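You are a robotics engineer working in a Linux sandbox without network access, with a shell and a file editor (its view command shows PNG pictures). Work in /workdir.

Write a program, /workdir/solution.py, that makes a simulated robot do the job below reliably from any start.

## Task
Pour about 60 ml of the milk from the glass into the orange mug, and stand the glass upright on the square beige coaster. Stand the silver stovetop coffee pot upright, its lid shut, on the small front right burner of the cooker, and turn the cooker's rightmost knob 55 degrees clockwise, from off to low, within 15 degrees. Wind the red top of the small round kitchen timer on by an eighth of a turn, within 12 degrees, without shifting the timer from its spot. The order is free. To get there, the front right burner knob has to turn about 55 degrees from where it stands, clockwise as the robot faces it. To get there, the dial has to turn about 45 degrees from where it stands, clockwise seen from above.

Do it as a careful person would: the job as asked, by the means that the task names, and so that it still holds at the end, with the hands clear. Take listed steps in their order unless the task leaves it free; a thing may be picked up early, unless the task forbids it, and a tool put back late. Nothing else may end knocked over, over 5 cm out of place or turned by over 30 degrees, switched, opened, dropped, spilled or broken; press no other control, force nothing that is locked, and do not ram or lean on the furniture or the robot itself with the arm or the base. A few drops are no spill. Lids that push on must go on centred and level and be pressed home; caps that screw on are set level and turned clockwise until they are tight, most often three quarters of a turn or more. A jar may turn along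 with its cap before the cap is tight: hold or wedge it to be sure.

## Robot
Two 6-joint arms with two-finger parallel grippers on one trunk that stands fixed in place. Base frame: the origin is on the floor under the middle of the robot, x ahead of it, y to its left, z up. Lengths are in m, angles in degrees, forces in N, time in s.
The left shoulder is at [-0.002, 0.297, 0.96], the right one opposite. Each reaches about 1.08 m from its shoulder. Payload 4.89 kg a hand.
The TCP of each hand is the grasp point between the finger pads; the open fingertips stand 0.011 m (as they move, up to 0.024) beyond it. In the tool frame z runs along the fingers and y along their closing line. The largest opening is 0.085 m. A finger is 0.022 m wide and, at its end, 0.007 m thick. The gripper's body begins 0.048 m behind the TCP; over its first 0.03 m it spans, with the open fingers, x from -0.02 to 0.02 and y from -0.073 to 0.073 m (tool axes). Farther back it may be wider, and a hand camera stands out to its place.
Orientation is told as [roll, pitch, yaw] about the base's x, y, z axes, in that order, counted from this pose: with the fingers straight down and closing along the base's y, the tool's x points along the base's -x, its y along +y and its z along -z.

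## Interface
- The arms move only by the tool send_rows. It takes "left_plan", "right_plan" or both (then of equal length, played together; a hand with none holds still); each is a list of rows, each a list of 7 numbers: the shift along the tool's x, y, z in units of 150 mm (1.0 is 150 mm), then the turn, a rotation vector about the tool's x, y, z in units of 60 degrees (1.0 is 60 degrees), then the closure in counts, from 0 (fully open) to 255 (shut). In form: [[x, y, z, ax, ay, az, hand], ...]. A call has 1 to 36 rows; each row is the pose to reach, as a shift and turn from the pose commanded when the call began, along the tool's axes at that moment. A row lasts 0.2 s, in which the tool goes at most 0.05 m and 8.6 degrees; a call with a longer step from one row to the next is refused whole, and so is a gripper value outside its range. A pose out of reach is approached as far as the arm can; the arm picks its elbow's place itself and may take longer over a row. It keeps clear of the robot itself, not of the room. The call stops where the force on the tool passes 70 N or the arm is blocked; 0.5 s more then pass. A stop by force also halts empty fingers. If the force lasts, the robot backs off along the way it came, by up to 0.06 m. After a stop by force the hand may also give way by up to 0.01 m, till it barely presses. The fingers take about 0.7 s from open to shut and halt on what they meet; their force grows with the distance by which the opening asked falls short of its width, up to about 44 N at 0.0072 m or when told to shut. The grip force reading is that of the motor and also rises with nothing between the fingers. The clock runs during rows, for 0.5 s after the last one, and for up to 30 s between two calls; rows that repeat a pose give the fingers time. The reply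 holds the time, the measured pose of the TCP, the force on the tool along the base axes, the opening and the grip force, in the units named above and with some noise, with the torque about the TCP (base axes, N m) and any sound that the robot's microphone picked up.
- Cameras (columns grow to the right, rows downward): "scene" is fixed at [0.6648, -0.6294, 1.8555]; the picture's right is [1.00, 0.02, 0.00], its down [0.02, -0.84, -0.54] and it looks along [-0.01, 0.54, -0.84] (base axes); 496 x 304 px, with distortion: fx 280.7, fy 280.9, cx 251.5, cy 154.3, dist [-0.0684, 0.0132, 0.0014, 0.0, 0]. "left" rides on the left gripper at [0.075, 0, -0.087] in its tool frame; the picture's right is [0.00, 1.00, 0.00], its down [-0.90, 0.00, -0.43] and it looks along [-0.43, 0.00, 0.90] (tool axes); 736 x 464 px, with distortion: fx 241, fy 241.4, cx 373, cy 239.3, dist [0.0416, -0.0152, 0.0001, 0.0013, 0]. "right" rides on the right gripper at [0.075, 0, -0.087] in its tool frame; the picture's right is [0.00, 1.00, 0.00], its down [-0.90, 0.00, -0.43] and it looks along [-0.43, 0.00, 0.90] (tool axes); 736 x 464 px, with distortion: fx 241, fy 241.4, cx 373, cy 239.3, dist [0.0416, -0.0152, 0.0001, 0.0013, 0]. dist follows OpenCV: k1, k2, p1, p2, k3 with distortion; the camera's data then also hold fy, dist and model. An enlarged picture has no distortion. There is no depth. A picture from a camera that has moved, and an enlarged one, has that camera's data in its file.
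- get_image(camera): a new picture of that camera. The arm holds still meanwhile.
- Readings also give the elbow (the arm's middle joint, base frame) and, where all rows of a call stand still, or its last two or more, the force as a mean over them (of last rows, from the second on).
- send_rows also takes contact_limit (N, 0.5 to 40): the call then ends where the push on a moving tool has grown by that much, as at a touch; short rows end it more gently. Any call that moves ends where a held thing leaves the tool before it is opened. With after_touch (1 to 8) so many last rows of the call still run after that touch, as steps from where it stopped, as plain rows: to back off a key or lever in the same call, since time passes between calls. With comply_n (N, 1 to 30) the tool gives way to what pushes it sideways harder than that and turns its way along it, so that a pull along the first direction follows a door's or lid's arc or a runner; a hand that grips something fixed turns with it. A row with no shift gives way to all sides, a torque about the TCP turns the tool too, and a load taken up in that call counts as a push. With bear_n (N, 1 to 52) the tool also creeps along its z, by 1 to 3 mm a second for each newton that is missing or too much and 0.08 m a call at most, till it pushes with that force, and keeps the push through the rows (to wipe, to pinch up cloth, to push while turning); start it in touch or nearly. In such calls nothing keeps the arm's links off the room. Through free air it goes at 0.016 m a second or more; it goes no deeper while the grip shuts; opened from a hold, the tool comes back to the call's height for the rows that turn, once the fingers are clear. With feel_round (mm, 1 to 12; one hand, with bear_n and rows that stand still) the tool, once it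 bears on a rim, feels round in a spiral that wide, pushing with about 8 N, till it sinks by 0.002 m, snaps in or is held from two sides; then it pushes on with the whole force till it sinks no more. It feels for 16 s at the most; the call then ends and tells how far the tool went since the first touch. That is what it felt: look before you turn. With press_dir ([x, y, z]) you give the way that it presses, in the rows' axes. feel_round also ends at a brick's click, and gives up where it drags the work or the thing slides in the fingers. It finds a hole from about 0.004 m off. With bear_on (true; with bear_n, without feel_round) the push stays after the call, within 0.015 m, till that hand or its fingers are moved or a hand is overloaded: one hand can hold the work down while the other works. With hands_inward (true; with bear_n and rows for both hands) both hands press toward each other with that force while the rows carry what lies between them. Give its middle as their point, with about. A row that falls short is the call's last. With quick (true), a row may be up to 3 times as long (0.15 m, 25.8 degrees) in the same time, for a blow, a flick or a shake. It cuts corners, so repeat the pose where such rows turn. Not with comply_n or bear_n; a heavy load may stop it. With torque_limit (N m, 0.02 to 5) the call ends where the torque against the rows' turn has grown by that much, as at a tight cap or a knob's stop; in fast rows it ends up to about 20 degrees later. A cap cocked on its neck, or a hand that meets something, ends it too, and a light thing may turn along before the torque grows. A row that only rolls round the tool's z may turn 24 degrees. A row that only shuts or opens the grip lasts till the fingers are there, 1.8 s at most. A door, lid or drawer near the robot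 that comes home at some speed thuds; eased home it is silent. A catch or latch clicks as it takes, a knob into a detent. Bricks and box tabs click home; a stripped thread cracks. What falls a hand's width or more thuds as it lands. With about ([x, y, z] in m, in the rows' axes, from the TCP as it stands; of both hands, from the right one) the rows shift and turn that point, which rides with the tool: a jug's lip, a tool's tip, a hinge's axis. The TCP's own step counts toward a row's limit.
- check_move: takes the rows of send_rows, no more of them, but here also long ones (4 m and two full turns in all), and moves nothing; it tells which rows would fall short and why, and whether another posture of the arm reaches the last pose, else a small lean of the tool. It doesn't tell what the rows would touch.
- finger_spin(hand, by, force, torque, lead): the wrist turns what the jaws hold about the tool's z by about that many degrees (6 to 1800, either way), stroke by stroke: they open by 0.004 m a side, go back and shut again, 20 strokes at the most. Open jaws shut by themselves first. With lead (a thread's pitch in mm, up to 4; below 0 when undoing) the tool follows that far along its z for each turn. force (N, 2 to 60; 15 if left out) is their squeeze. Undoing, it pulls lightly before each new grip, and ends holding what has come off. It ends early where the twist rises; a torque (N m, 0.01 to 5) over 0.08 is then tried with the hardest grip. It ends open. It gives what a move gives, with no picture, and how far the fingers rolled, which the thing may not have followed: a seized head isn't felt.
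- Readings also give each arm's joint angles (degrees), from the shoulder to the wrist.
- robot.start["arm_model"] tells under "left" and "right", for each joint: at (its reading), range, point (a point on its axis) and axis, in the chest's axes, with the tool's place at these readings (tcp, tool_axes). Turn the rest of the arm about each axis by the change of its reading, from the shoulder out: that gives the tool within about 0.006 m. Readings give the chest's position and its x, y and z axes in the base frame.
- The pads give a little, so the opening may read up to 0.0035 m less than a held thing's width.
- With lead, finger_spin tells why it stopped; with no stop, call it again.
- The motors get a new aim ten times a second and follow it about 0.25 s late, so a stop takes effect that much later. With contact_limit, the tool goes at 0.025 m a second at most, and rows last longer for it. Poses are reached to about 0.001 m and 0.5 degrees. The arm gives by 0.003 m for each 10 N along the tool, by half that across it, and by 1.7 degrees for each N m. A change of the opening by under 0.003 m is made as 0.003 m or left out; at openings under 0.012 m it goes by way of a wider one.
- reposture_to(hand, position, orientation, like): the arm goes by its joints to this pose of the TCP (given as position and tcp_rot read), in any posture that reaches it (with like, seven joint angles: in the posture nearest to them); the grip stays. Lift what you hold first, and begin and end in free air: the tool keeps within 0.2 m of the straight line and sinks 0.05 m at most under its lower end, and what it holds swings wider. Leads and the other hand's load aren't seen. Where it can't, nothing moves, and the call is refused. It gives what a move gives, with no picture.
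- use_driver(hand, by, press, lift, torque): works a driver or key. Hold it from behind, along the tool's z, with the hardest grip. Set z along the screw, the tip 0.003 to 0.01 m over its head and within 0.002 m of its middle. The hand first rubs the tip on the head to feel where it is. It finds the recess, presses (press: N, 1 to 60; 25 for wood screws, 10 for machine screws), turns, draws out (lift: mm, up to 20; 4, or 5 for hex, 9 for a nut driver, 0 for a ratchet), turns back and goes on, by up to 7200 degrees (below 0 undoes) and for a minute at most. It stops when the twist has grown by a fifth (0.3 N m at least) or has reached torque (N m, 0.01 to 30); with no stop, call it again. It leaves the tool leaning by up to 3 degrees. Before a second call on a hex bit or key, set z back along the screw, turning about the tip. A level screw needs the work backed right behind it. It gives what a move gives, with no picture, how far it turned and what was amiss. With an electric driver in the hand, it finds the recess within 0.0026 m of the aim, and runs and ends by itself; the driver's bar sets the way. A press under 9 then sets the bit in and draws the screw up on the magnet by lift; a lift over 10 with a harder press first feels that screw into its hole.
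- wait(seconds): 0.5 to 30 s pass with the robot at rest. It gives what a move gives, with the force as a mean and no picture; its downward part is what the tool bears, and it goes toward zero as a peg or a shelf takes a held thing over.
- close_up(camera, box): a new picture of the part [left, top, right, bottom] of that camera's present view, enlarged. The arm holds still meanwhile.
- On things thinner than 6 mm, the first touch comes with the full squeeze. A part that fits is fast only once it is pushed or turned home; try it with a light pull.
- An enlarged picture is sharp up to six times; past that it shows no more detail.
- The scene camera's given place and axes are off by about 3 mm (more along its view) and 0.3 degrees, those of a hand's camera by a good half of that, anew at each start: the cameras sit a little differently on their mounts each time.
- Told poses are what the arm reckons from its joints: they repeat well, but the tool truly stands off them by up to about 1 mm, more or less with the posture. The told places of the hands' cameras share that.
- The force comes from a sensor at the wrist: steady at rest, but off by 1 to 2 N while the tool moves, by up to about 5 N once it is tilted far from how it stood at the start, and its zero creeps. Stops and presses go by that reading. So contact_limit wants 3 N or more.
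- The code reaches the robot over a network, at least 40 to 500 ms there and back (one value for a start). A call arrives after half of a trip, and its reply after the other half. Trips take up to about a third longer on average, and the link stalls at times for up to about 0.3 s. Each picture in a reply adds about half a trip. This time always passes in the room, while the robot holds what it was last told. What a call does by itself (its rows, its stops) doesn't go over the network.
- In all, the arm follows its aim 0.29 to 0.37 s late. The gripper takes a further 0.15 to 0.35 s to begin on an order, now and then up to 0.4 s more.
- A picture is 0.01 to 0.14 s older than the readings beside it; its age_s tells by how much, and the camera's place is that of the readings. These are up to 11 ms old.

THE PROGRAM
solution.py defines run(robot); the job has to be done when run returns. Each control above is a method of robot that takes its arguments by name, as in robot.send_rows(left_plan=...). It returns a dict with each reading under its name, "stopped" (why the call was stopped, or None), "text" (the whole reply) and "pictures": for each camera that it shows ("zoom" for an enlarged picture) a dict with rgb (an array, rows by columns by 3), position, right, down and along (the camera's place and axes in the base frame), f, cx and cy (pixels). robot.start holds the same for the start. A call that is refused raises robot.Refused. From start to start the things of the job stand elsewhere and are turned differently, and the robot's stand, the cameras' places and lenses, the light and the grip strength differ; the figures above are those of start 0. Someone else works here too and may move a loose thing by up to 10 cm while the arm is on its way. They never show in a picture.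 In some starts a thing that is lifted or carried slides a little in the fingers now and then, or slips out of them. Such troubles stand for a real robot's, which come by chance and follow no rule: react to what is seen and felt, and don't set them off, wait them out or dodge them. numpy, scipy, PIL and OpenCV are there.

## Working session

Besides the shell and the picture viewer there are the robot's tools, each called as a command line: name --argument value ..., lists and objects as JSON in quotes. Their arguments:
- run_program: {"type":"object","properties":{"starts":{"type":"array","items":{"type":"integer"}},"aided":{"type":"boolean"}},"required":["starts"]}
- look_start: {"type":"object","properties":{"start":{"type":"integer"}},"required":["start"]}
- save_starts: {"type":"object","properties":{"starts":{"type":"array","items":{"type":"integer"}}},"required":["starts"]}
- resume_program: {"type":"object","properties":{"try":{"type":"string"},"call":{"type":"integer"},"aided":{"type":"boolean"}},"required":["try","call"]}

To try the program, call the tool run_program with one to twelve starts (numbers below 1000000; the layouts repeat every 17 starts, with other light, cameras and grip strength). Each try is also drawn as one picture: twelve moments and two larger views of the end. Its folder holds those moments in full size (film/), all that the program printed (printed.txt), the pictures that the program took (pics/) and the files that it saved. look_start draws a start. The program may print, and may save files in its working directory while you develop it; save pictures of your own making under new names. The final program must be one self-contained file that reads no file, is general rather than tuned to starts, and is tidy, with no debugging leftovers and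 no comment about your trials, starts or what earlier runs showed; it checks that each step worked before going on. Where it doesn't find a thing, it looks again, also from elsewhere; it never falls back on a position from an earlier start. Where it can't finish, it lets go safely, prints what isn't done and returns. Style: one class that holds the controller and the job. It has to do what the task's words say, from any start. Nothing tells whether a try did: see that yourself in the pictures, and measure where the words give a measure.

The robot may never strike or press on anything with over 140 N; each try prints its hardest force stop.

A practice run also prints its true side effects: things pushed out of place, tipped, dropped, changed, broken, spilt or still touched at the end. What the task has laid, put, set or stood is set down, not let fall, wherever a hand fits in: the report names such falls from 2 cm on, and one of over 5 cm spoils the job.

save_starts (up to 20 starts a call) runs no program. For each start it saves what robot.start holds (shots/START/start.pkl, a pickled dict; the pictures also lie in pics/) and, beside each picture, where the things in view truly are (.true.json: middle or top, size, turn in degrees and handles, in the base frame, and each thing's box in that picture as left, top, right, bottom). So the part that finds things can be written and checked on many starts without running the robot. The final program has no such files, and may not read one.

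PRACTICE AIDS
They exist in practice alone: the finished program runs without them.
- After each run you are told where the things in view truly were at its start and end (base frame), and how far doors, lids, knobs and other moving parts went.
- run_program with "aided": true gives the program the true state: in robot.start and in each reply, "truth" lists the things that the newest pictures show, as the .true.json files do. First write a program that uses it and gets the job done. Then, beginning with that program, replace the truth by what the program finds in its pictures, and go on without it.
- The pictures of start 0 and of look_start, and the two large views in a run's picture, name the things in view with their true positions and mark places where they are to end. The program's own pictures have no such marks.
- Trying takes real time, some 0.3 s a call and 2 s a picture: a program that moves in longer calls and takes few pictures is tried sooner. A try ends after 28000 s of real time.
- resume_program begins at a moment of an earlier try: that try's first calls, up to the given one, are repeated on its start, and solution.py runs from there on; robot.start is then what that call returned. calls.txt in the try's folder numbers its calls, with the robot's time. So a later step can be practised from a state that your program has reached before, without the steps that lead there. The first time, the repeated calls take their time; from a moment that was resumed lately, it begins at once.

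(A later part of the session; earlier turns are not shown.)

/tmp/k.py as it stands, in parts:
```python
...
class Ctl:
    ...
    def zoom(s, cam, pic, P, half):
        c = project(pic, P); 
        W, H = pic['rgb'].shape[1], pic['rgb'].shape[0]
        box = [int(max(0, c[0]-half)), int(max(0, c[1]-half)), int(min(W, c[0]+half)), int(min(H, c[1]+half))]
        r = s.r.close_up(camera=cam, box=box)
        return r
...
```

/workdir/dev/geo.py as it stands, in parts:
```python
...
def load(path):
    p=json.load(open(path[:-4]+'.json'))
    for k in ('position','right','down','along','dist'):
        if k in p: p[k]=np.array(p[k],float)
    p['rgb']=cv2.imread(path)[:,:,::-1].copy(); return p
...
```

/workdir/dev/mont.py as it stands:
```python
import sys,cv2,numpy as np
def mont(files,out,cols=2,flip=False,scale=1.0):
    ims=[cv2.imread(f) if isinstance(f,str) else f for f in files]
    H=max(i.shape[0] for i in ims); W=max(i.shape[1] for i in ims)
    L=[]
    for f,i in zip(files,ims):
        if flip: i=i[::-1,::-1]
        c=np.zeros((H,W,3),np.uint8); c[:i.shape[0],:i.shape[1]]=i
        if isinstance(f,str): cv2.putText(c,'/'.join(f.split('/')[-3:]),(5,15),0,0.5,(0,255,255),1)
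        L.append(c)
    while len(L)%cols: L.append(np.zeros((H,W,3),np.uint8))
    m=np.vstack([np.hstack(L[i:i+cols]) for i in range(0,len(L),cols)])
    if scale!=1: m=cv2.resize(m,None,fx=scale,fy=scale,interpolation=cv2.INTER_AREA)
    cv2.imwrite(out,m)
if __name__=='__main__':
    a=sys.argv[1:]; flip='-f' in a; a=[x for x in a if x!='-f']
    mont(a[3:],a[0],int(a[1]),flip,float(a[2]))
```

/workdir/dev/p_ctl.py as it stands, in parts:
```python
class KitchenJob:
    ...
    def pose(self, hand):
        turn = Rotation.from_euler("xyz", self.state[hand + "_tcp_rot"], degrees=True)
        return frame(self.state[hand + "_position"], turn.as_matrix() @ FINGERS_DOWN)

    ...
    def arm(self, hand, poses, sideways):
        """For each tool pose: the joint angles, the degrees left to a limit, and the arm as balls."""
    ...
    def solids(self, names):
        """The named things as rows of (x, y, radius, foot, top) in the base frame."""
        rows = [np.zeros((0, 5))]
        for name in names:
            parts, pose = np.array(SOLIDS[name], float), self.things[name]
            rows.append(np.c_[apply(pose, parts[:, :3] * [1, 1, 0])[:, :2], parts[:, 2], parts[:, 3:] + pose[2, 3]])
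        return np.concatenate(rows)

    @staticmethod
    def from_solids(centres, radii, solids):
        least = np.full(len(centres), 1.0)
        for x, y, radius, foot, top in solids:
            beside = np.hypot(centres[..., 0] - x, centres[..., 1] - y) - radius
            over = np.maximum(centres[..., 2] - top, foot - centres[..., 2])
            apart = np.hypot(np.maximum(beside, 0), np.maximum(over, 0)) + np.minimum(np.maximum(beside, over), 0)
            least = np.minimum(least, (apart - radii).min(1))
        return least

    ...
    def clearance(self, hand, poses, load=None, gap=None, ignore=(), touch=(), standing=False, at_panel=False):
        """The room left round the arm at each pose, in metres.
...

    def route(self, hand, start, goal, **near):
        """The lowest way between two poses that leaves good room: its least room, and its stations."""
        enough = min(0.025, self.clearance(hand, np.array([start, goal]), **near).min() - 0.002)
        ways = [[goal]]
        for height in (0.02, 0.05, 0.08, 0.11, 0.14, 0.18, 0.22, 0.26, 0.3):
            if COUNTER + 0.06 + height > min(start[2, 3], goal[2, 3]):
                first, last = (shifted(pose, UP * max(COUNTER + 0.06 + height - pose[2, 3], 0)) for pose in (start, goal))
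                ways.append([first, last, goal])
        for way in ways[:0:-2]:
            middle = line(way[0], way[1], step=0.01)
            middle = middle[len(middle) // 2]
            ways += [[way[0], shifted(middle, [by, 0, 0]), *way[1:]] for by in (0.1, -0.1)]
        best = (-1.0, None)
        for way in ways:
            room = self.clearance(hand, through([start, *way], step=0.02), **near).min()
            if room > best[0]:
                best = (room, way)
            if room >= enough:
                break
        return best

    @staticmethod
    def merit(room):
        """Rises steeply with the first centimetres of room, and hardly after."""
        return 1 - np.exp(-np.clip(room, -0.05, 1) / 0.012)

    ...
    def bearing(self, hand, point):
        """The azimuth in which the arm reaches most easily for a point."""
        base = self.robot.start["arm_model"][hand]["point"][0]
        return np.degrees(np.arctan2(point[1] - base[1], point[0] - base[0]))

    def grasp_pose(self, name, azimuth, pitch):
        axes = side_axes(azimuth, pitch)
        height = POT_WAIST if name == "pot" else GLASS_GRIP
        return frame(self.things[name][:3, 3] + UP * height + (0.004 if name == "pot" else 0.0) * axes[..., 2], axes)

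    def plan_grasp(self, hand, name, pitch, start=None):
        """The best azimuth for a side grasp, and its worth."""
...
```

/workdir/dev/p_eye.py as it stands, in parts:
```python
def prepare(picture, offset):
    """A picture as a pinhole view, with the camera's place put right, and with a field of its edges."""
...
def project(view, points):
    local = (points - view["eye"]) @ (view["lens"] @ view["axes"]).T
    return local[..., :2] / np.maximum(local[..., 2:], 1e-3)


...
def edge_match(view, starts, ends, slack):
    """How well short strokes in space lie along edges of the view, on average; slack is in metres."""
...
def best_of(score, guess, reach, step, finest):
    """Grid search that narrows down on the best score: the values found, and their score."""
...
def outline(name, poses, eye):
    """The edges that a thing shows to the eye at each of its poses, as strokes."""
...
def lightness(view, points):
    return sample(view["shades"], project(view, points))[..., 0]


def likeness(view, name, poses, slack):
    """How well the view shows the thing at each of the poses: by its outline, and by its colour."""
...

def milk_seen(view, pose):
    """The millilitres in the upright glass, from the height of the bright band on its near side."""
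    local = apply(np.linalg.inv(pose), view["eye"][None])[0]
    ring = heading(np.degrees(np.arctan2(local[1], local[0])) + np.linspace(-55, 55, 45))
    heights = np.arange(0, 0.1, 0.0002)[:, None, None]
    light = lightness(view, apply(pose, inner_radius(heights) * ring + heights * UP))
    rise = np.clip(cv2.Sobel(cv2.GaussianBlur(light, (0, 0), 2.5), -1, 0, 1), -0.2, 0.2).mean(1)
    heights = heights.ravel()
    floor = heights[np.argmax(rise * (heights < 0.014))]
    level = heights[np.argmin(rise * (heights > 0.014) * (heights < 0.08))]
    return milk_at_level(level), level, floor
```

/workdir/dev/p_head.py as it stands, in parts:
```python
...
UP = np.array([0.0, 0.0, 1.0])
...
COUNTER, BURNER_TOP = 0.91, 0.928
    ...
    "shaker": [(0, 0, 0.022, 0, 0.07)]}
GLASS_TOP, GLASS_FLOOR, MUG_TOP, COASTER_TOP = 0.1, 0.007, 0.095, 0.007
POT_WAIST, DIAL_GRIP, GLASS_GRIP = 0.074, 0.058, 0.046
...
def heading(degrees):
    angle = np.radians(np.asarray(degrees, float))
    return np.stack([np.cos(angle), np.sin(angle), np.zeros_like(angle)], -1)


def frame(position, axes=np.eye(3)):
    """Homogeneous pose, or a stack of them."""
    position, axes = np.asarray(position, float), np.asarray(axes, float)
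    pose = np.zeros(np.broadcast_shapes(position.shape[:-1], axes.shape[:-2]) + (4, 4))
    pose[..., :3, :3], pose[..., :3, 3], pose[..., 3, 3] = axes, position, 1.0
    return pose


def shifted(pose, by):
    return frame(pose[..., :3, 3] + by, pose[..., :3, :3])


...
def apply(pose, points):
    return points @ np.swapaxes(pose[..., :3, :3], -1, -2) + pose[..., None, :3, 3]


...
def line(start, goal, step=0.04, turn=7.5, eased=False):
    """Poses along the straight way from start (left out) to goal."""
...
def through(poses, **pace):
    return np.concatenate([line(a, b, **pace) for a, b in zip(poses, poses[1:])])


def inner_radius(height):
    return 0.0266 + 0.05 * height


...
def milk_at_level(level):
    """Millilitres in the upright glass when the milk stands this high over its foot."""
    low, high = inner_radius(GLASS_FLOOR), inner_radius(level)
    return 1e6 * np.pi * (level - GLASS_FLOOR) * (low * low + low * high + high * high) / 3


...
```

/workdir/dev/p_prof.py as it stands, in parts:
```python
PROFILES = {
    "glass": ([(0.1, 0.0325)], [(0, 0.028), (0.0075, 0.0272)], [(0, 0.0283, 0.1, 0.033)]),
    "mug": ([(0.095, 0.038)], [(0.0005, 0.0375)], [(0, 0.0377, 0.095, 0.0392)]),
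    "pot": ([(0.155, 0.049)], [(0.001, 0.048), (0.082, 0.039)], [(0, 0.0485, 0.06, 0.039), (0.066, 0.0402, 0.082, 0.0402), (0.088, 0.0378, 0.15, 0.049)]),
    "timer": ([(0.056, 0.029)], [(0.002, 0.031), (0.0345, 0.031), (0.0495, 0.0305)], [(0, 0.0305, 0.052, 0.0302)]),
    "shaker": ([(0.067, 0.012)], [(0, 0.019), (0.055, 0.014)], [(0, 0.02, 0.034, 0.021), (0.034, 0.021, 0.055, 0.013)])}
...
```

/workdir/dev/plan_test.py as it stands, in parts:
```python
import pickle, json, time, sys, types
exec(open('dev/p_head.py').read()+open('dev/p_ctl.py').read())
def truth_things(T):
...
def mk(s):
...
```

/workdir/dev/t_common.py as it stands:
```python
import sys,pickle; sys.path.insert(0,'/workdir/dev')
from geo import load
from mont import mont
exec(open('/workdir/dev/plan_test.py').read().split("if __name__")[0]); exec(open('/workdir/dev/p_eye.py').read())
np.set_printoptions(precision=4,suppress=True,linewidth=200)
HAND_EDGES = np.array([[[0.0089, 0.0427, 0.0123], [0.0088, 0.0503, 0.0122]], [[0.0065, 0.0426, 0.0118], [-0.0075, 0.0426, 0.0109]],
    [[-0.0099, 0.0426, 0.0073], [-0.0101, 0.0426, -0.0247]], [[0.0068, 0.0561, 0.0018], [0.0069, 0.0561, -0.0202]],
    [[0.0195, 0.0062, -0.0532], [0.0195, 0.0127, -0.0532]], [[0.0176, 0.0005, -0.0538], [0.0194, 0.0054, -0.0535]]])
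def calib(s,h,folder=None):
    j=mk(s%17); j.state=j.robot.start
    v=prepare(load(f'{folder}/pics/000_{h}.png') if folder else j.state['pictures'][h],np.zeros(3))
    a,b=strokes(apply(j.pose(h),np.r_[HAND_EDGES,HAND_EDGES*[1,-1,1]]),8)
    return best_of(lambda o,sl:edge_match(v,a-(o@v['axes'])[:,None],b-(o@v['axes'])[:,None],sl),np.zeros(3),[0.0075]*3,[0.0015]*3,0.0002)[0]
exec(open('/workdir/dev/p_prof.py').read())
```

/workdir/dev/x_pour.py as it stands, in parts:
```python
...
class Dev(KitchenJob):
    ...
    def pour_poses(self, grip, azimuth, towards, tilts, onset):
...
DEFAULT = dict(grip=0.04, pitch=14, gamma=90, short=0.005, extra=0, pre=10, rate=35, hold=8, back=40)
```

View /tmp/m.png

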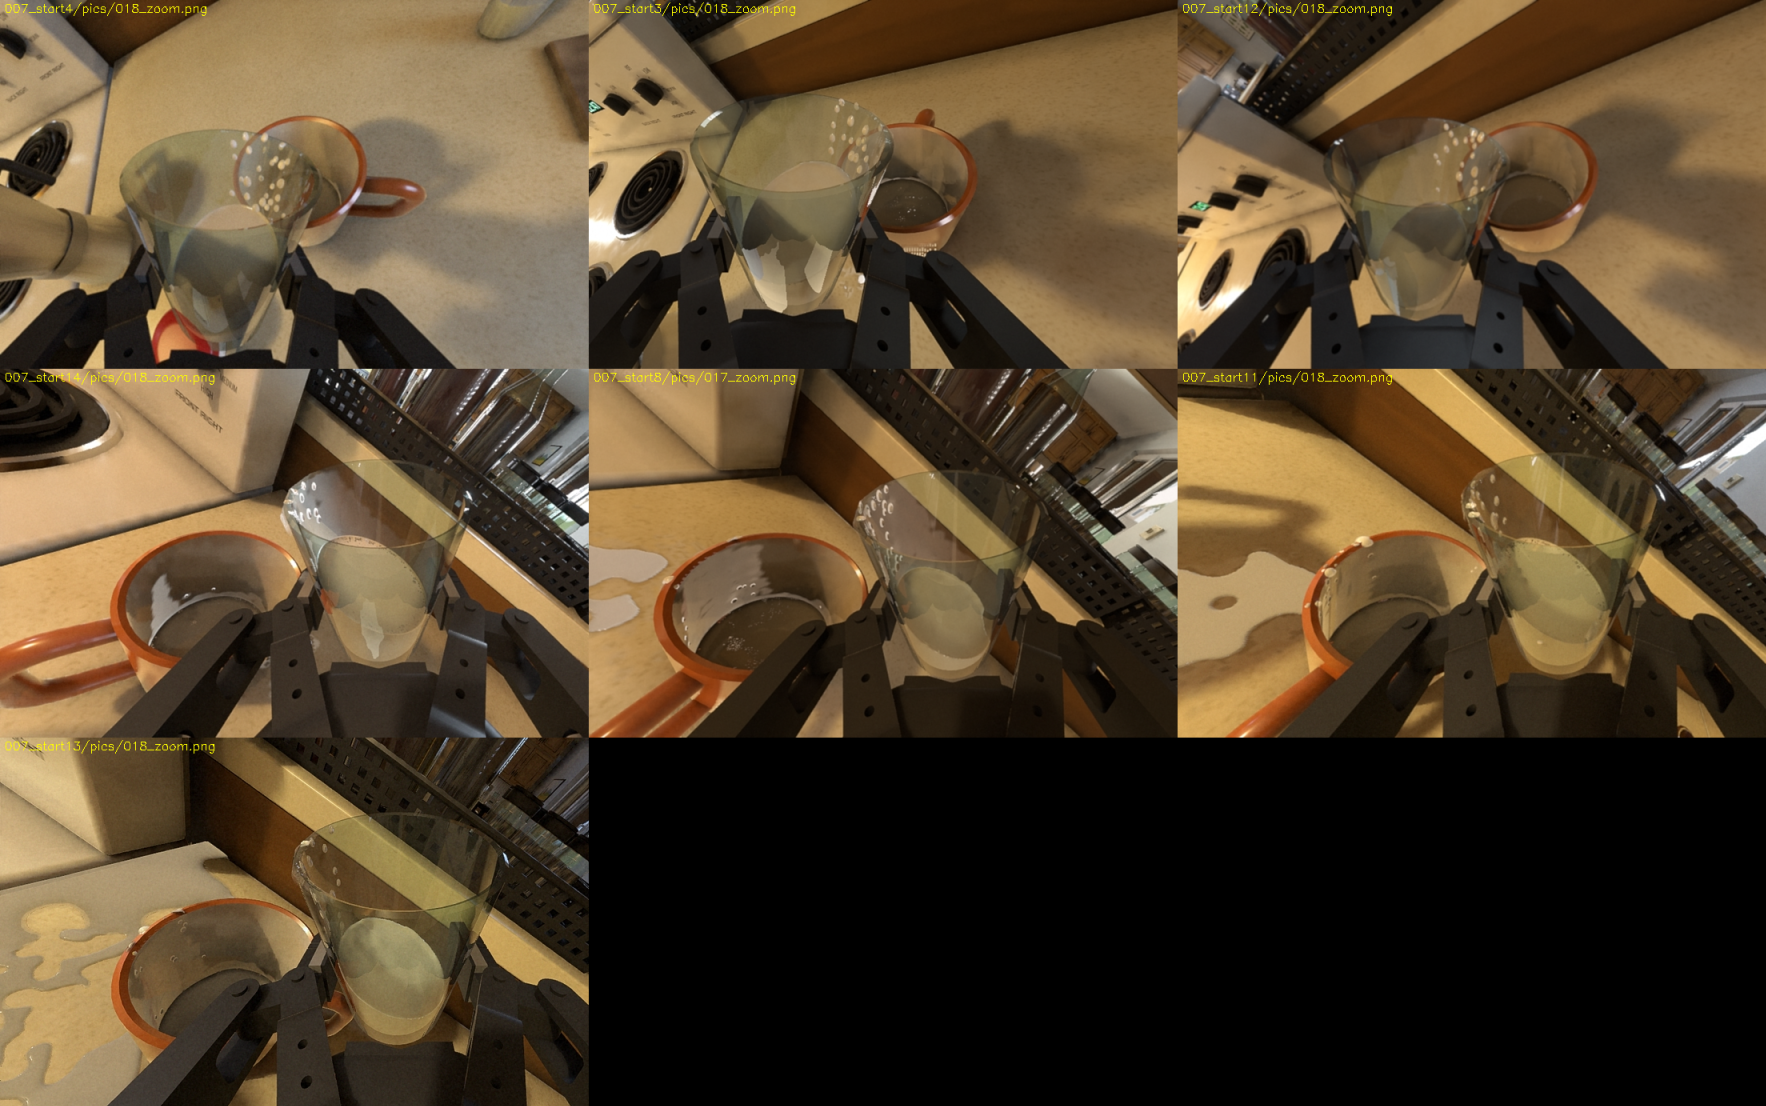

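```bash
cd /workdir; cat > /tmp/t9.py <<'E'
exec(open('dev/plan_test.py').read().split("if __name__")[0])
exec(open('dev/p_prof.py').read()+open('dev/p_eye.py').read()+open('dev/x_pour.py').read())
np.set_printoptions(precision=3,suppress=True,linewidth=200)
j=mk(2); j.__class__=Dev; j.P=dict(DEFAULT,gamma=40); GLASS_GRIP=0.04; h='right'
j.aim['left']=j.pose('left'); j.state['left_joint angles']=j.robot.start['left_joint angles']
az,w=j.plan_grasp(h,'glass',14,j.aim[h]); g=j.grasp_pose('glass',az,14); grip=np.linalg.inv(g)@j.things['glass']; j.held[h]=('glass',grip); print(az,w)
Q,l=j.pour_poses(grip,-12,-52,np.linspace(0,43,10),53.1)
print(j.things['mug'][:3,3],Q[:,:3,3],j.clearance(h,Q),j.clearance(h,Q,ignore=['mug']))
r,way=j.route(h,shifted(g,UP*0.025),Q[0]); print(r,[w[:3,3] for w in way])
P=through([shifted(g,UP*0.025),*way],step=0.03,turn=7,eased=True); print(np.c_[P[:,:3,3],j.clearance(h,P),j.arm(h,P,True)[0]])
E
python3 /tmp/t9.py; ls runs/007_start2/film runs/007_start2/pics; python3 dev/mont.py /tmp/m.png 2 1 runs/007_start2/pics/006_zoom.png runs/007_start2/pics/012_zoom.png
```

```text
3.7482608729849782 0.43762090361686623
[ 0.725 -0.208  0.91 ] [[ 0.677 -0.146  1.007]
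 [ 0.677 -0.146  1.01 ]
 [ 0.677 -0.146  1.012]
 [ 0.677 -0.146  1.015]
 [ 0.678 -0.147  1.018]
 [ 0.678 -0.148  1.021]
 [ 0.679 -0.149  1.024]
 [ 0.68  -0.15   1.028]
 [ 0.682 -0.152  1.031]
 [ 0.682 -0.152  1.033]] [0.006 0.006 0.006 0.006 0.005 0.005 0.005 0.005 0.005 0.005] [0.013 0.019 0.025 0.033 0.041 0.048 0.043 0.039 0.035 0.032]
0.004999999999999671 [array([ 0.869, -0.367,  1.05 ]), array([ 0.677, -0.146,  1.05 ]), array([ 0.677, -0.146,  1.007])]
[[   0.869   -0.367    0.982    0.032   -9.716   33.557   83.202   12.38   -76.943   -3.315]
 [   0.869   -0.367    1.001    0.051   -9.716   32.455   81.986   10.062  -76.943   -3.315]
 [   0.869   -0.367    1.024    0.061   -9.716   31.221   80.308    7.149  -76.943   -3.315]
 [   0.869   -0.367    1.043    0.061   -9.716   30.328   78.806    4.755  -76.943   -3.315]
 [   0.869   -0.367    1.05     0.061   -9.716   30.012   78.198    3.831  -76.943   -3.315]
 [   0.867   -0.365    1.05     0.061   -9.499   29.806   78.521    3.967  -77.283   -3.226]
 [   0.863   -0.36     1.05     0.062   -8.848   29.205   79.455    4.358  -78.299   -2.96 ]
 [   0.855   -0.35     1.05     0.064   -7.76    28.268   80.904    4.951  -79.981   -2.525]
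 [   0.844   -0.338    1.05     0.062   -6.235   27.079   82.722    5.671  -82.309   -1.93 ]
 [   0.831   -0.323    1.05     0.053   -4.28    25.745   84.736    6.432  -85.246   -1.188]
 [   0.816   -0.306    1.05     0.04    -1.916   24.38    86.768    7.145  -88.739   -0.314]
 [   0.799   -0.287    1.05     0.026    0.816   23.098   88.652    7.734  -92.705    0.675]
 [   0.782   -0.267    1.05     0.014    3.847   21.998   90.252    8.142  -97.03     1.762]
 [   0.764   -0.246    1.05     0.005    7.077   21.152   91.476    8.331 -101.57     2.926]
 [   0.747   -0.226    1.05     0.005   10.379   20.598   92.282    8.292 -106.151    4.141]
 [   0.73    -0.207    1.05     0.005   13.608   20.335   92.681    8.039 -110.583    5.373]
 [   0.715   -0.19     1.05     0.005   16.615   20.322   92.732    7.614 -114.677    6.578]
 [   0.702   -0.175    1.05     0.005   19.263   20.49    92.533    7.081 -118.261    7.703]
 [   0.691   -0.163    1.05     0.005   21.437   20.751   92.202    6.525 -121.19     8.681]
 [   0.684   -0.154    1.05     0.005   23.049   21.016   91.858    6.038 -123.355    9.446]
 [   0.679   -0.148    1.05     0.009   24.038   21.209   91.604    5.705 -124.682    9.935]
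 [   0.677   -0.146    1.05     0.011   24.372   21.28    91.512    5.586 -125.128   10.103]
 [   0.677   -0.146    1.044    0.01    24.372   21.616   92.036    6.447 -125.128   10.103]
 [   0.677   -0.146    1.028    0.009   24.372   22.476   93.245    8.516 -125.128   10.103]
 [   0.677   -0.146    1.013    0.007   24.372   23.404   94.376   10.575 -125.128   10.103]
 [   0.677   -0.146    1.007    0.006   24.372   23.808   94.821   11.424 -125.128   10.103]]
runs/007_start2/film:
00_0s.png
01_0s.png
02_6s.png
03_6s.png
04_6s.png
05_12s.png
06_12s.png
07_20s.png
08_20s.png
09_20s.png
10_23s.png
11_23s.png

runs/007_start2/pics:
000_left.json
000_left.png
000_right.json
000_right.png
000_scene.json
000_scene.png
002_right.json
002_right.png
006_zoom.json
006_zoom.png
007_zoom.json
007_zoom.png
012_zoom.json
012_zoom.png
```

```bash
cd /workdir; python3 dev/mont.py /tmp/m.png 4 0.62 $(for s in 4 3 14 13; do ls runs/007_start$s/pics/*zoom.png | sed -n '2p;3p;5p;6p'; done)
```

```text
(no output)
```

View /tmp/m.png

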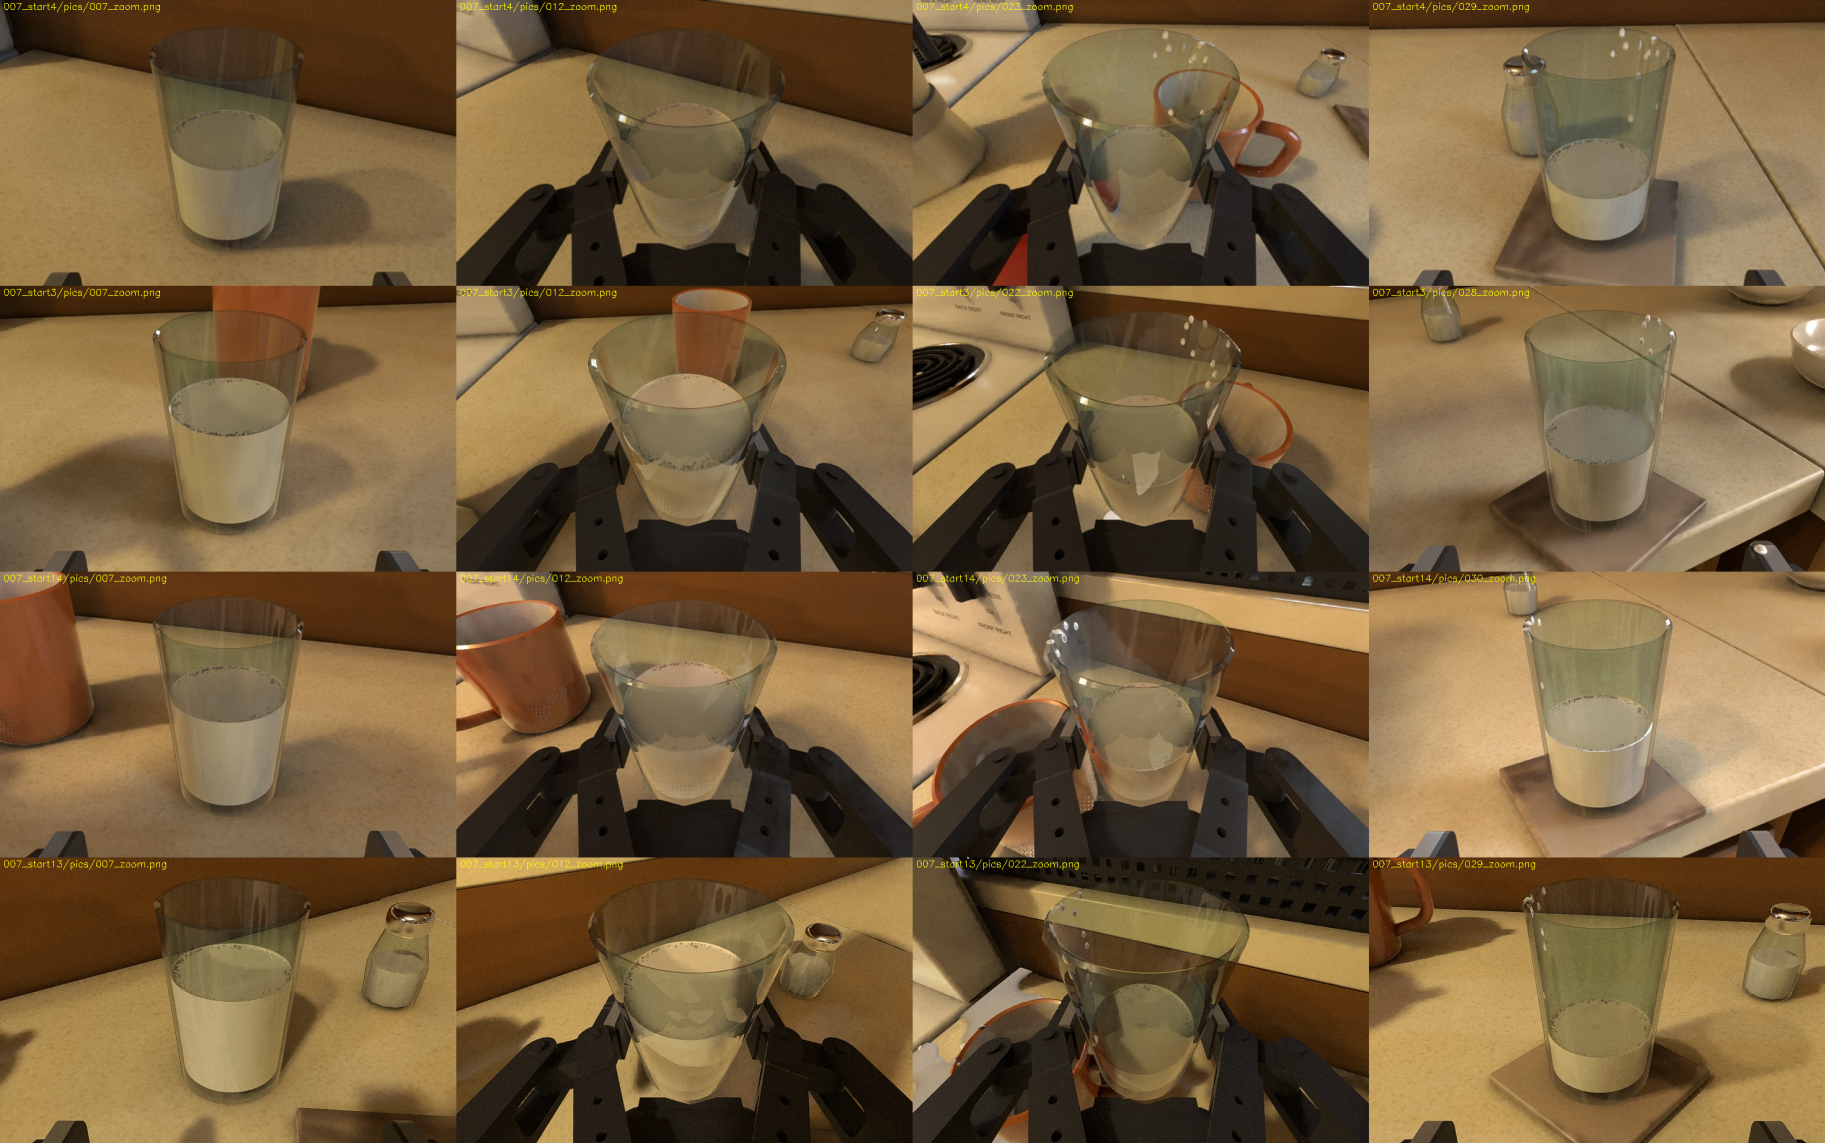

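```bash
cd /workdir; cat > /tmp/t10.py <<'E'
exec(open('dev/t_common.py').read())
import glob
from scipy.ndimage import maximum_filter
END={4:(0.701,-0.445),3:(0.449,-0.412),12:(0.712,-0.213),14:(0.495,-0.387),8:(0.555,-0.429),11:(0.677,-0.318),13:(0.823,-0.325)}
D=[]
for s in (2,4,3,12,14,8,11,13):
    F=f'runs/007_start{s}'; Z=sorted(glob.glob(F+'/pics/*zoom.png')); o=calib(s,'right',F)
    D.append((prepare(load(Z[1]),o),mk(s).things['glass'][:3,3],s))
    if s in END: D.append((prepare(load(Z[5]),o),np.r_[END[s],0.917],s))
pickle.dump(D,open('/tmp/glassviews.pkl','wb'))
rs=np.arange(0.02,0.04,0.00025); zs=np.arange(-0.008,0.11,0.00025)
R,Z=np.meshgrid(rs,zs); acc=np.zeros((3,)+R.shape)
for v,c,s in D:
    e=v['eye']-c; az=np.degrees(np.arctan2(e[1],e[0]))
    for k,base in enumerate((0,180)):
        ring=heading(az+base+np.linspace(-80,80,25)); P=c+R[...,None,None]*ring+Z[...,None,None]*UP
        acc[k]+=edge_match(v,P[...,:-1,:],P[...,1:,:],0)/len(D)
    al=np.degrees(np.arccos(R/np.hypot(*e[:2])))
    P=np.stack([c+R[...,None]*heading(az+sg*al)+Z[...,None]*UP for sg in (1,-1)],-2)
    acc[2]+=edge_match(v,P,P+UP*0.002,0)/len(D)
for k in range(2):
    m=(acc[k]==maximum_filter(acc[k],9))&(acc[k]>0.25)
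    print('near far'.split()[k],[(round(z*1000,1),round(r*1000,1),round(a,2)) for z,r,a in zip(Z[m].tolist(),R[m].tolist(),acc[k][m].tolist())])
print([(int(round(zs[i]*1000)),round(float(rs[acc[2][i].argmax()])*1000,1),round(float(acc[2][i].max()),2)) for i in range(30,len(zs),28) if acc[2][i].max()>0.2])
v,c,s=D[3]; im=cv2.resize(cv2.imread(sorted(glob.glob(f'runs/007_start{s}/pics/*zoom.png'))[1]),None,fx=2,fy=2)
a,b=outline('glass',frame(c)[None],v['eye'])
for u in project(v,a[0]): cv2.circle(im,tuple(int(round(x)) for x in u*2+0.5),1,(0,255,0),-1)
cv2.imwrite('/tmp/m.png',np.hstack([cv2.cvtColor(cv2.resize(np.hstack([np.clip(a[::-1]*400,0,255).astype(np.uint8) for a in acc]),(480,922)),cv2.COLOR_GRAY2BGR),im[:,400:1100]]))
E
python3 /tmp/t10.py
```

```text
near [(0.5, 26.5, 0.41), (2.0, 27.5, 0.41), (10.8, 27.5, 0.48), (100.3, 30.8, 0.26)]
far [(101.0, 34.0, 0.41), (102.3, 30.5, 0.43), (103.8, 26.0, 0.4), (105.5, 20.5, 0.36)]
[(0, 27.5, 0.42), (7, 27.5, 0.43), (14, 27.8, 0.43), (21, 28.3, 0.44), (28, 28.3, 0.37), (35, 28.8, 0.41), (42, 29.0, 0.36), (49, 28.0, 0.31), (56, 29.5, 0.34), (63, 30.0, 0.36), (70, 30.8, 0.34), (77, 31.0, 0.32), (84, 31.5, 0.34), (91, 31.8, 0.35), (98, 32.0, 0.3)]
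```

View /tmp/m.png

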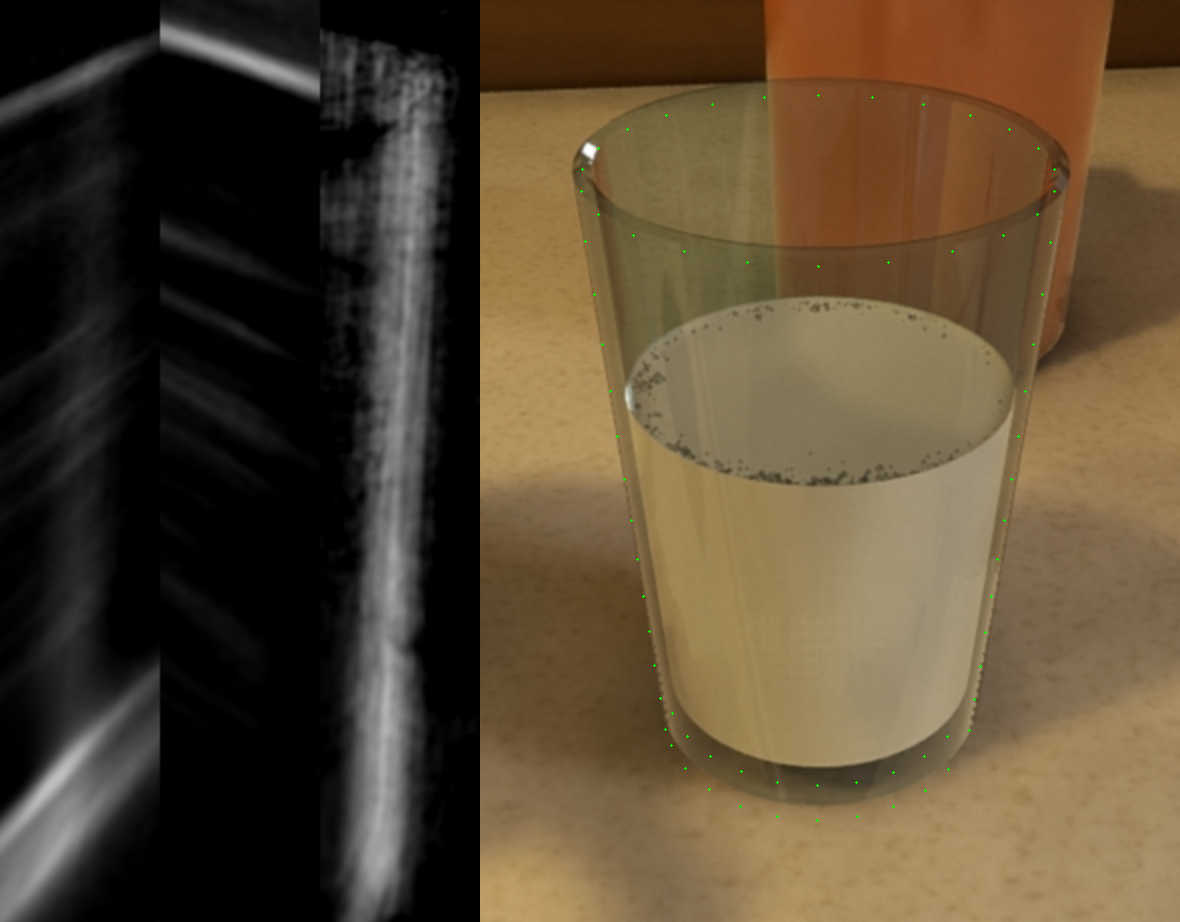

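```bash
cd /workdir; python3 - <<'E'
p='dev/p_eye.py'; s=open(p).read()
s=s[:s.index('def milk_seen')]+'''def milk_seen(view, pose):
    """The millilitres in the upright glass, from the edges of the milk's foot and surface."""
    local = apply(np.linalg.inv(pose), view["eye"][None])[0]
    facing = np.degrees(np.arctan2(local[1], local[0])) + np.linspace(-55, 55, 45)
    heights = np.arange(0, 0.085, 0.0002)
    rises = []
    for ring in (heading(facing), heading(facing + 180)):
        light = lightness(view, apply(pose, inner_radius(heights)[:, None, None] * ring + heights[:, None, None] * UP))
        rises.append(np.clip(cv2.Sobel(cv2.GaussianBlur(light, (0, 0), 2.5), -1, 0, 1), -0.1, 0.1).mean(1))
    near, far = rises
    floor = heights[np.argmax(near * (heights < 0.016))]
    surface = np.maximum(-near, 0) * (0.01 + cv2.dilate(abs(far), np.ones((13, 1))).ravel())
    level = heights[np.argmax(surface * (heights > floor + 0.005))]
    return milk_at_level(level - floor + GLASS_FLOOR)
'''
open(p,'w').write(s)
p='dev/p_prof.py'; s=open(p).read()
s=s.replace('"glass": ([(0.1, 0.0325)], [(0, 0.028), (0.0075, 0.0272)], [(0, 0.0283, 0.1, 0.033)])','"glass": ([(0.1005, 0.033)], [(0.001, 0.0275), (0.0097, 0.027)], [(0, 0.0275, 0.1, 0.0325)])')
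open(p,'w').write(s)
p='dev/p_head.py'; s=open(p).read()
s=s.replace("0.1, 0.007, 0.095, 0.007","0.1, 0.009, 0.095, 0.007")
open(p,'w').write(s)
p='dev/p_ctl.py'; s=open(p).read()
a=s.index('    def route('); b=s.index('    @staticmethod\n    def merit')
s=s[:a]+'''    def route(self, hand, start, goal, **near):
        """The lowest way between two poses that gains good room soon after its ends: its least room, and its stations."""
        ends = self.clearance(hand, np.array([start, goal]), **near) - 0.002
        ways = [[goal]]
        for height in np.arange(0.08, 0.38, 0.02):
            if COUNTER + height > min(start[2, 3], goal[2, 3]):
                first, last = (shifted(pose, UP * max(COUNTER + height - pose[2, 3], 0)) for pose in (start, goal))
                ways.append([first, last, goal])
        for way in ways[:0:-3]:
            middle = line(way[0], way[1], step=0.01)
            middle = middle[len(middle) // 2]
            ways += [[way[0], shifted(middle, [by, 0, 0]), *way[1:]] for by in (0.1, -0.1)]
        best = (-np.inf, -1.0, None)
        for way in ways:
            poses = through([start, *way], step=0.02)
            room = self.clearance(hand, poses, **near)
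            away = np.linalg.norm((poses[:, None, :2, 3] - [start[:2, 3], goal[:2, 3]]), axis=-1)
            spare = (room - np.minimum((ends + 0.3 * away).min(1), 0.022)).min()
            if spare > best[0]:
                best = (spare, room.min(), way)
            if spare >= 0:
                break
        return best[1:]

'''+s[b:]
open(p,'w').write(s)
E
cat > /tmp/t11.py <<'E'
exec(open('dev/t_common.py').read())
import glob
D=pickle.load(open('/tmp/glassviews.pkl','rb'))
for v,c,s in D:
    g, sc = best_of(lambda p, sl: likeness(v, 'glass', frame(c+p), sl), [0, 0, 0], [0.008, 0.008, 0.0], [0.002]*3, 0.0004)
    g3, sc3 = best_of(lambda p, sl: likeness(v, 'glass', frame(c+p), sl), [0, 0, 0], [0.008, 0.008, 0.004], [0.002]*3, 0.0004)
    print(s,np.round(g*1000,1),round(sc,2),round(milk_seen(v,frame(c+g)),1),np.round(g3*1000,1),round(sc3,2),round(milk_seen(v,frame(c+g3)),1))
exec(open('dev/x_pour.py').read())
for s in range(17):
    j=mk(s); j.__class__=Dev; j.P=dict(DEFAULT,short=0.012); j.things.pop('pot'); m=j.things['mug'][:3,3]; out=[]
    for pitch,GLASS_GRIP in ((6,0.05),(14,0.04),(20,0.034)):
        g=j.grasp_pose('glass',0.,pitch); grip=np.linalg.inv(g)@j.things['glass']; easy=j.bearing('right',m); best=(9,)
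        tilts=np.array([0,20,35,47,55,62,68,74.])
        for gam in (90,80,70,60,50,40,30):
          for sg in (1,-1):
            for by in np.arange(-40,41,10.):
                P,lift=j.pour_poses(grip,easy+by,easy+by+gam*sg,tilts,52)
                if j.clearance('right',P,load=('glass',grip),ignore=['mug']).min()>0.006:
                    c=lift[4]+lift[6]+1e-4*gam
                    if c<best[0]: best=(c,gam*sg,by,round(1000*lift[4]+10),round(1000*lift[6]+10))
        out.append('g%4d by%4d lip %2d %2d'%best[1:] if len(best)>1 else 'none')
    print('%2d'%s,m[:2],' | '.join(out))
E
python3 /tmp/t11.py
```

```text
2 [ 0.3 -2.3  0. ] 0.54 128.6 [ 0.3 -2.3  0. ] 0.54 128.6
4 [ 0.5 -3.6  0. ] 0.47 118.2 [ 0.2 -3.9  0.3] 0.48 117.7
4 [-0.6 -2.4  0. ] 0.48 71.3 [-2.2 -4.3  1.1] 0.5 71.8
3 [ 1.8 -1.5  0. ] 0.54 144.8 [ 0.  -1.4  1.7] 0.63 142.5
3 [ 0.9 -2.   0. ] 0.44 98.4 [-0.5  0.   2. ] 0.54 100.5
12 [0.9 0.2 0. ] 0.57 112.8 [-0.2 -0.1  1.1] 0.59 111.2
12 [ 1.2 -1.9  0. ] 0.54 45.2 [ 0.1 -2.2  0.8] 0.55 44.7
14 [ 2.4 -0.9  0. ] 0.45 140.8 [ 1.8 -1.2  0.5] 0.48 140.3
14 [ 1.2 -3.6  0. ] 0.5 177.4 [-0.3 -2.8  1.5] 0.59 174.5
8 [-0.6  1.9  0. ] 0.57 121.5 [-1.   1.6  0.5] 0.58 121.5
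8 [-0.3  2.   0. ] 0.62 48.7 [-0.6  2.   0.3] 0.63 48.7
11 [1.2 0.9 0. ] 0.56 118.8 [0.6 0.9 0.9] 0.59 118.8
11 [0.7 2.8 0. ] 0.52 81.6 [-0.2  0.1  1.1] 0.52 79.5
13 [-3.1 -2.   0. ] 0.45 146.4 [-2.8 -2.3 -0.3] 0.45 147.0
13 [-0.5 -3.9  0. ] 0.45 57.2 [-1.3 -1.7  0.5] 0.44 60.7
 0 [ 0.9735 -0.0655] g  70 by  10 lip 37 14 | g -80 by -10 lip 23 14 | g -90 by  10 lip 58 14
 1 [0.8192 0.0421] g  50 by   0 lip 32 15 | g  60 by -10 lip 22 14 | g  60 by   0 lip 22 14
 2 [ 0.7255 -0.2079] g -40 by -40 lip 23 15 | g -50 by -40 lip 22 14 | g  40 by  40 lip 23 14
 3 [ 0.7734 -0.1573] g  40 by   0 lip 22 13 | g  40 by  10 lip 22 13 | g  40 by  20 lip 22 13
 4 [ 0.656  -0.1858] g -30 by -20 lip 22 14 | g -50 by   0 lip 22 13 | g -60 by -40 lip 23 15
 5 [ 0.8599 -0.0482] g  50 by  30 lip 32 13 | g -60 by -30 lip 22 14 | g -60 by -30 lip 22 14
 6 [ 0.9346 -0.0516] g -70 by -20 lip 37 14 | g -70 by -20 lip 22 14 | g -70 by -10 lip 22 14
 7 [0.8606 0.0083] g  60 by -10 lip 36 14 | g  60 by  10 lip 23 14 | g  60 by  10 lip 23 14
 8 [ 0.8904 -0.0456] g -60 by -30 lip 36 14 | g -60 by -30 lip 22 14 | g -60 by -20 lip 22 14
 9 [ 0.8796 -0.0164] g  60 by -10 lip 36 14 | g  60 by   0 lip 22 14 | g  60 by  20 lip 22 14
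10 [0.7368 0.0251] g  40 by  20 lip 22 13 | g  40 by  30 lip 22 13 | g -50 by -20 lip 24 13
11 [ 0.9554 -0.1814] g  60 by   0 lip 36 14 | g  60 by  10 lip 23 14 | g  80 by -20 lip 22 14
12 [ 0.8855 -0.1515] g -50 by -10 lip 32 13 | g -50 by -40 lip 22 13 | g  50 by  20 lip 23 15
13 [ 0.971  -0.0855] g  70 by -10 lip 37 14 | g -80 by -10 lip 22 14 | g -80 by   0 lip 22 14
14 [ 0.8427 -0.0462] g -50 by -40 lip 32 14 | g  50 by  10 lip 23 14 | g  50 by  20 lip 23 14
15 [0.7827 0.0301] g  50 by -10 lip 32 14 | g  50 by   0 lip 23 14 | g -50 by -40 lip 23 14
16 [ 0.8864 -0.0787] g  50 by  10 lip 32 14 | g  70 by -20 lip 22 14 | g  70 by -20 lip 22 14
```

```bash
cd /workdir; cat > /tmp/t12.py <<'E'
exec(open('dev/t_common.py').read())
D=pickle.load(open('/tmp/glassviews.pkl','rb'))
def mkp(q): return ([(0.1,q[0])],[(q[1],q[2]),(q[3],q[4])],[(0.004,q[5],0.098,q[6]),(0.012,q[7],0.04,q[8])])
q=np.array([0.0325,0.0,0.0275,0.009,0.027,0.029,0.0335,0.0265,0.028])
def fits():
    out=[]
    for v,c,s in D:
        out.append(best_of(lambda p, sl: likeness(v, 'glass', frame(c+p), sl), [0, 0, 0], [0.006, 0.006, 0.004], [0.002]*3, 0.0002))
    return out
for it in range(3):
    PROFILES['glass']=mkp(q); R=fits(); G=np.array([r[0] for r in R])
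    loc=np.array([[ (g[:2]@(c-v['eye'])[:2])/np.hypot(*(c-v['eye'])[:2]), np.cross(c-v['eye'],g)[2]/np.hypot(*(c-v['eye'])[:2]), g[2]] for g,(v,c,s) in zip(G,D)])
    print(q*1000,np.mean([r[1] for r in R]),'range/lateral/z',loc.mean(0)*1000,loc.std(0)*1000)
    for k in range(len(q)):
        sc=[]; ds=np.arange(-0.0015,0.00151,0.0001)
        for d in ds:
            qq=q.copy(); qq[k]+=d; PROFILES['glass']=mkp(qq)
            sc.append(np.mean([likeness(v,'glass',frame(c+g)[None],0)[0] for g,(v,c,s) in zip(G,D)]))
        q[k]+=ds[np.argmax(sc)]
print(q*1000); print(np.c_[[d[2] for d in D],np.round(loc*1000,1),np.round([r[1] for r in R],2)])
v,c,s=D[8]; g=G[8]
local=v['eye']-c-g; facing=np.degrees(np.arctan2(local[1],local[0]))+np.linspace(-55,55,45); heights=np.arange(0,0.085,0.0002)
im=np.hstack([lightness(v,c+g+inner_radius(heights)[:,None,None]*heading(facing+a)+heights[:,None,None]*UP) for a in (0,180)])
cv2.imwrite('/tmp/m.png',cv2.resize(cv2.normalize(im[::-1],None,0,255,cv2.NORM_MINMAX),None,fx=4,fy=1.5))
E
python3 /tmp/t12.py
```

```text
[32.5  0.  27.5  9.  27.  29.  33.5 26.5 28. ] 0.6009425394657915 range/lateral/z [-0.8322 -0.8934  1.8624] [0.7807 1.6261 0.5568]
[32.7  0.2 27.6  9.  26.9 29.  33.6 27.  28.2] 0.6146024872154819 range/lateral/z [-0.718  -0.8854  1.8197] [0.7799 1.6259 0.5432]
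[32.7  0.2 27.7  8.9 26.9 28.9 33.6 26.9 28.3] 0.6164911736242255 range/lateral/z [-0.6567 -0.8846  1.7899] [0.7198 1.607  0.5537]
[32.7  0.3 27.8  8.8 26.9 28.9 33.6 26.9 28.3]
[[ 2.   -0.2  -1.    1.    0.6 ]
 [ 4.   -1.7  -2.3   1.2   0.54]
 [ 4.   -1.8  -3.6   1.7   0.6 ]
 [ 3.   -0.1  -0.4   2.6   0.69]
 [ 3.   -0.7  -0.3   2.6   0.63]
 [12.   -0.2  -1.1   1.7   0.69]
 [12.   -0.6  -0.8   1.6   0.61]
 [14.    0.1  -2.8   2.1   0.57]
 [14.    0.7  -1.4   2.4   0.69]
 [ 8.   -0.3   0.7   1.2   0.65]
 [ 8.   -1.1   0.7   1.3   0.66]
 [11.   -0.7   2.3   2.6   0.65]
 [11.   -0.2   1.5   2.    0.64]
 [13.   -1.5  -2.1   1.3   0.5 ]
 [13.   -1.7  -2.6   1.3   0.56]][ WARN:0@5.739] global loadsave.cpp:1063 imwrite_ Unsupported depth image for selected encoder is fallbacked to CV_8U.
```

View /tmp/m.png

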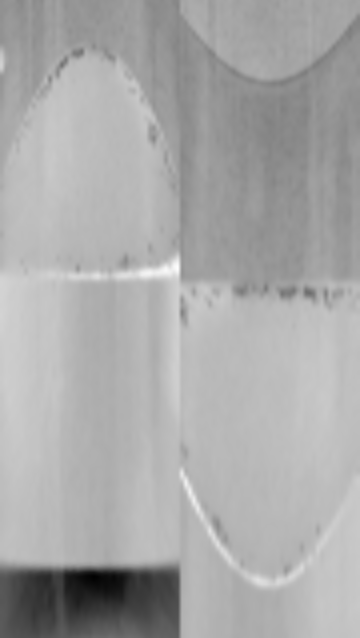

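```bash
cd /workdir; python3 dev/mont.py /tmp/m.png 2 1 runs/005_start0/pics/136_right.png runs/005_start0/pics/138_zoom.png runs/005_start0/pics/146_right.png runs/005_start0/pics/147_zoom.png
```

```text
(no output)
```

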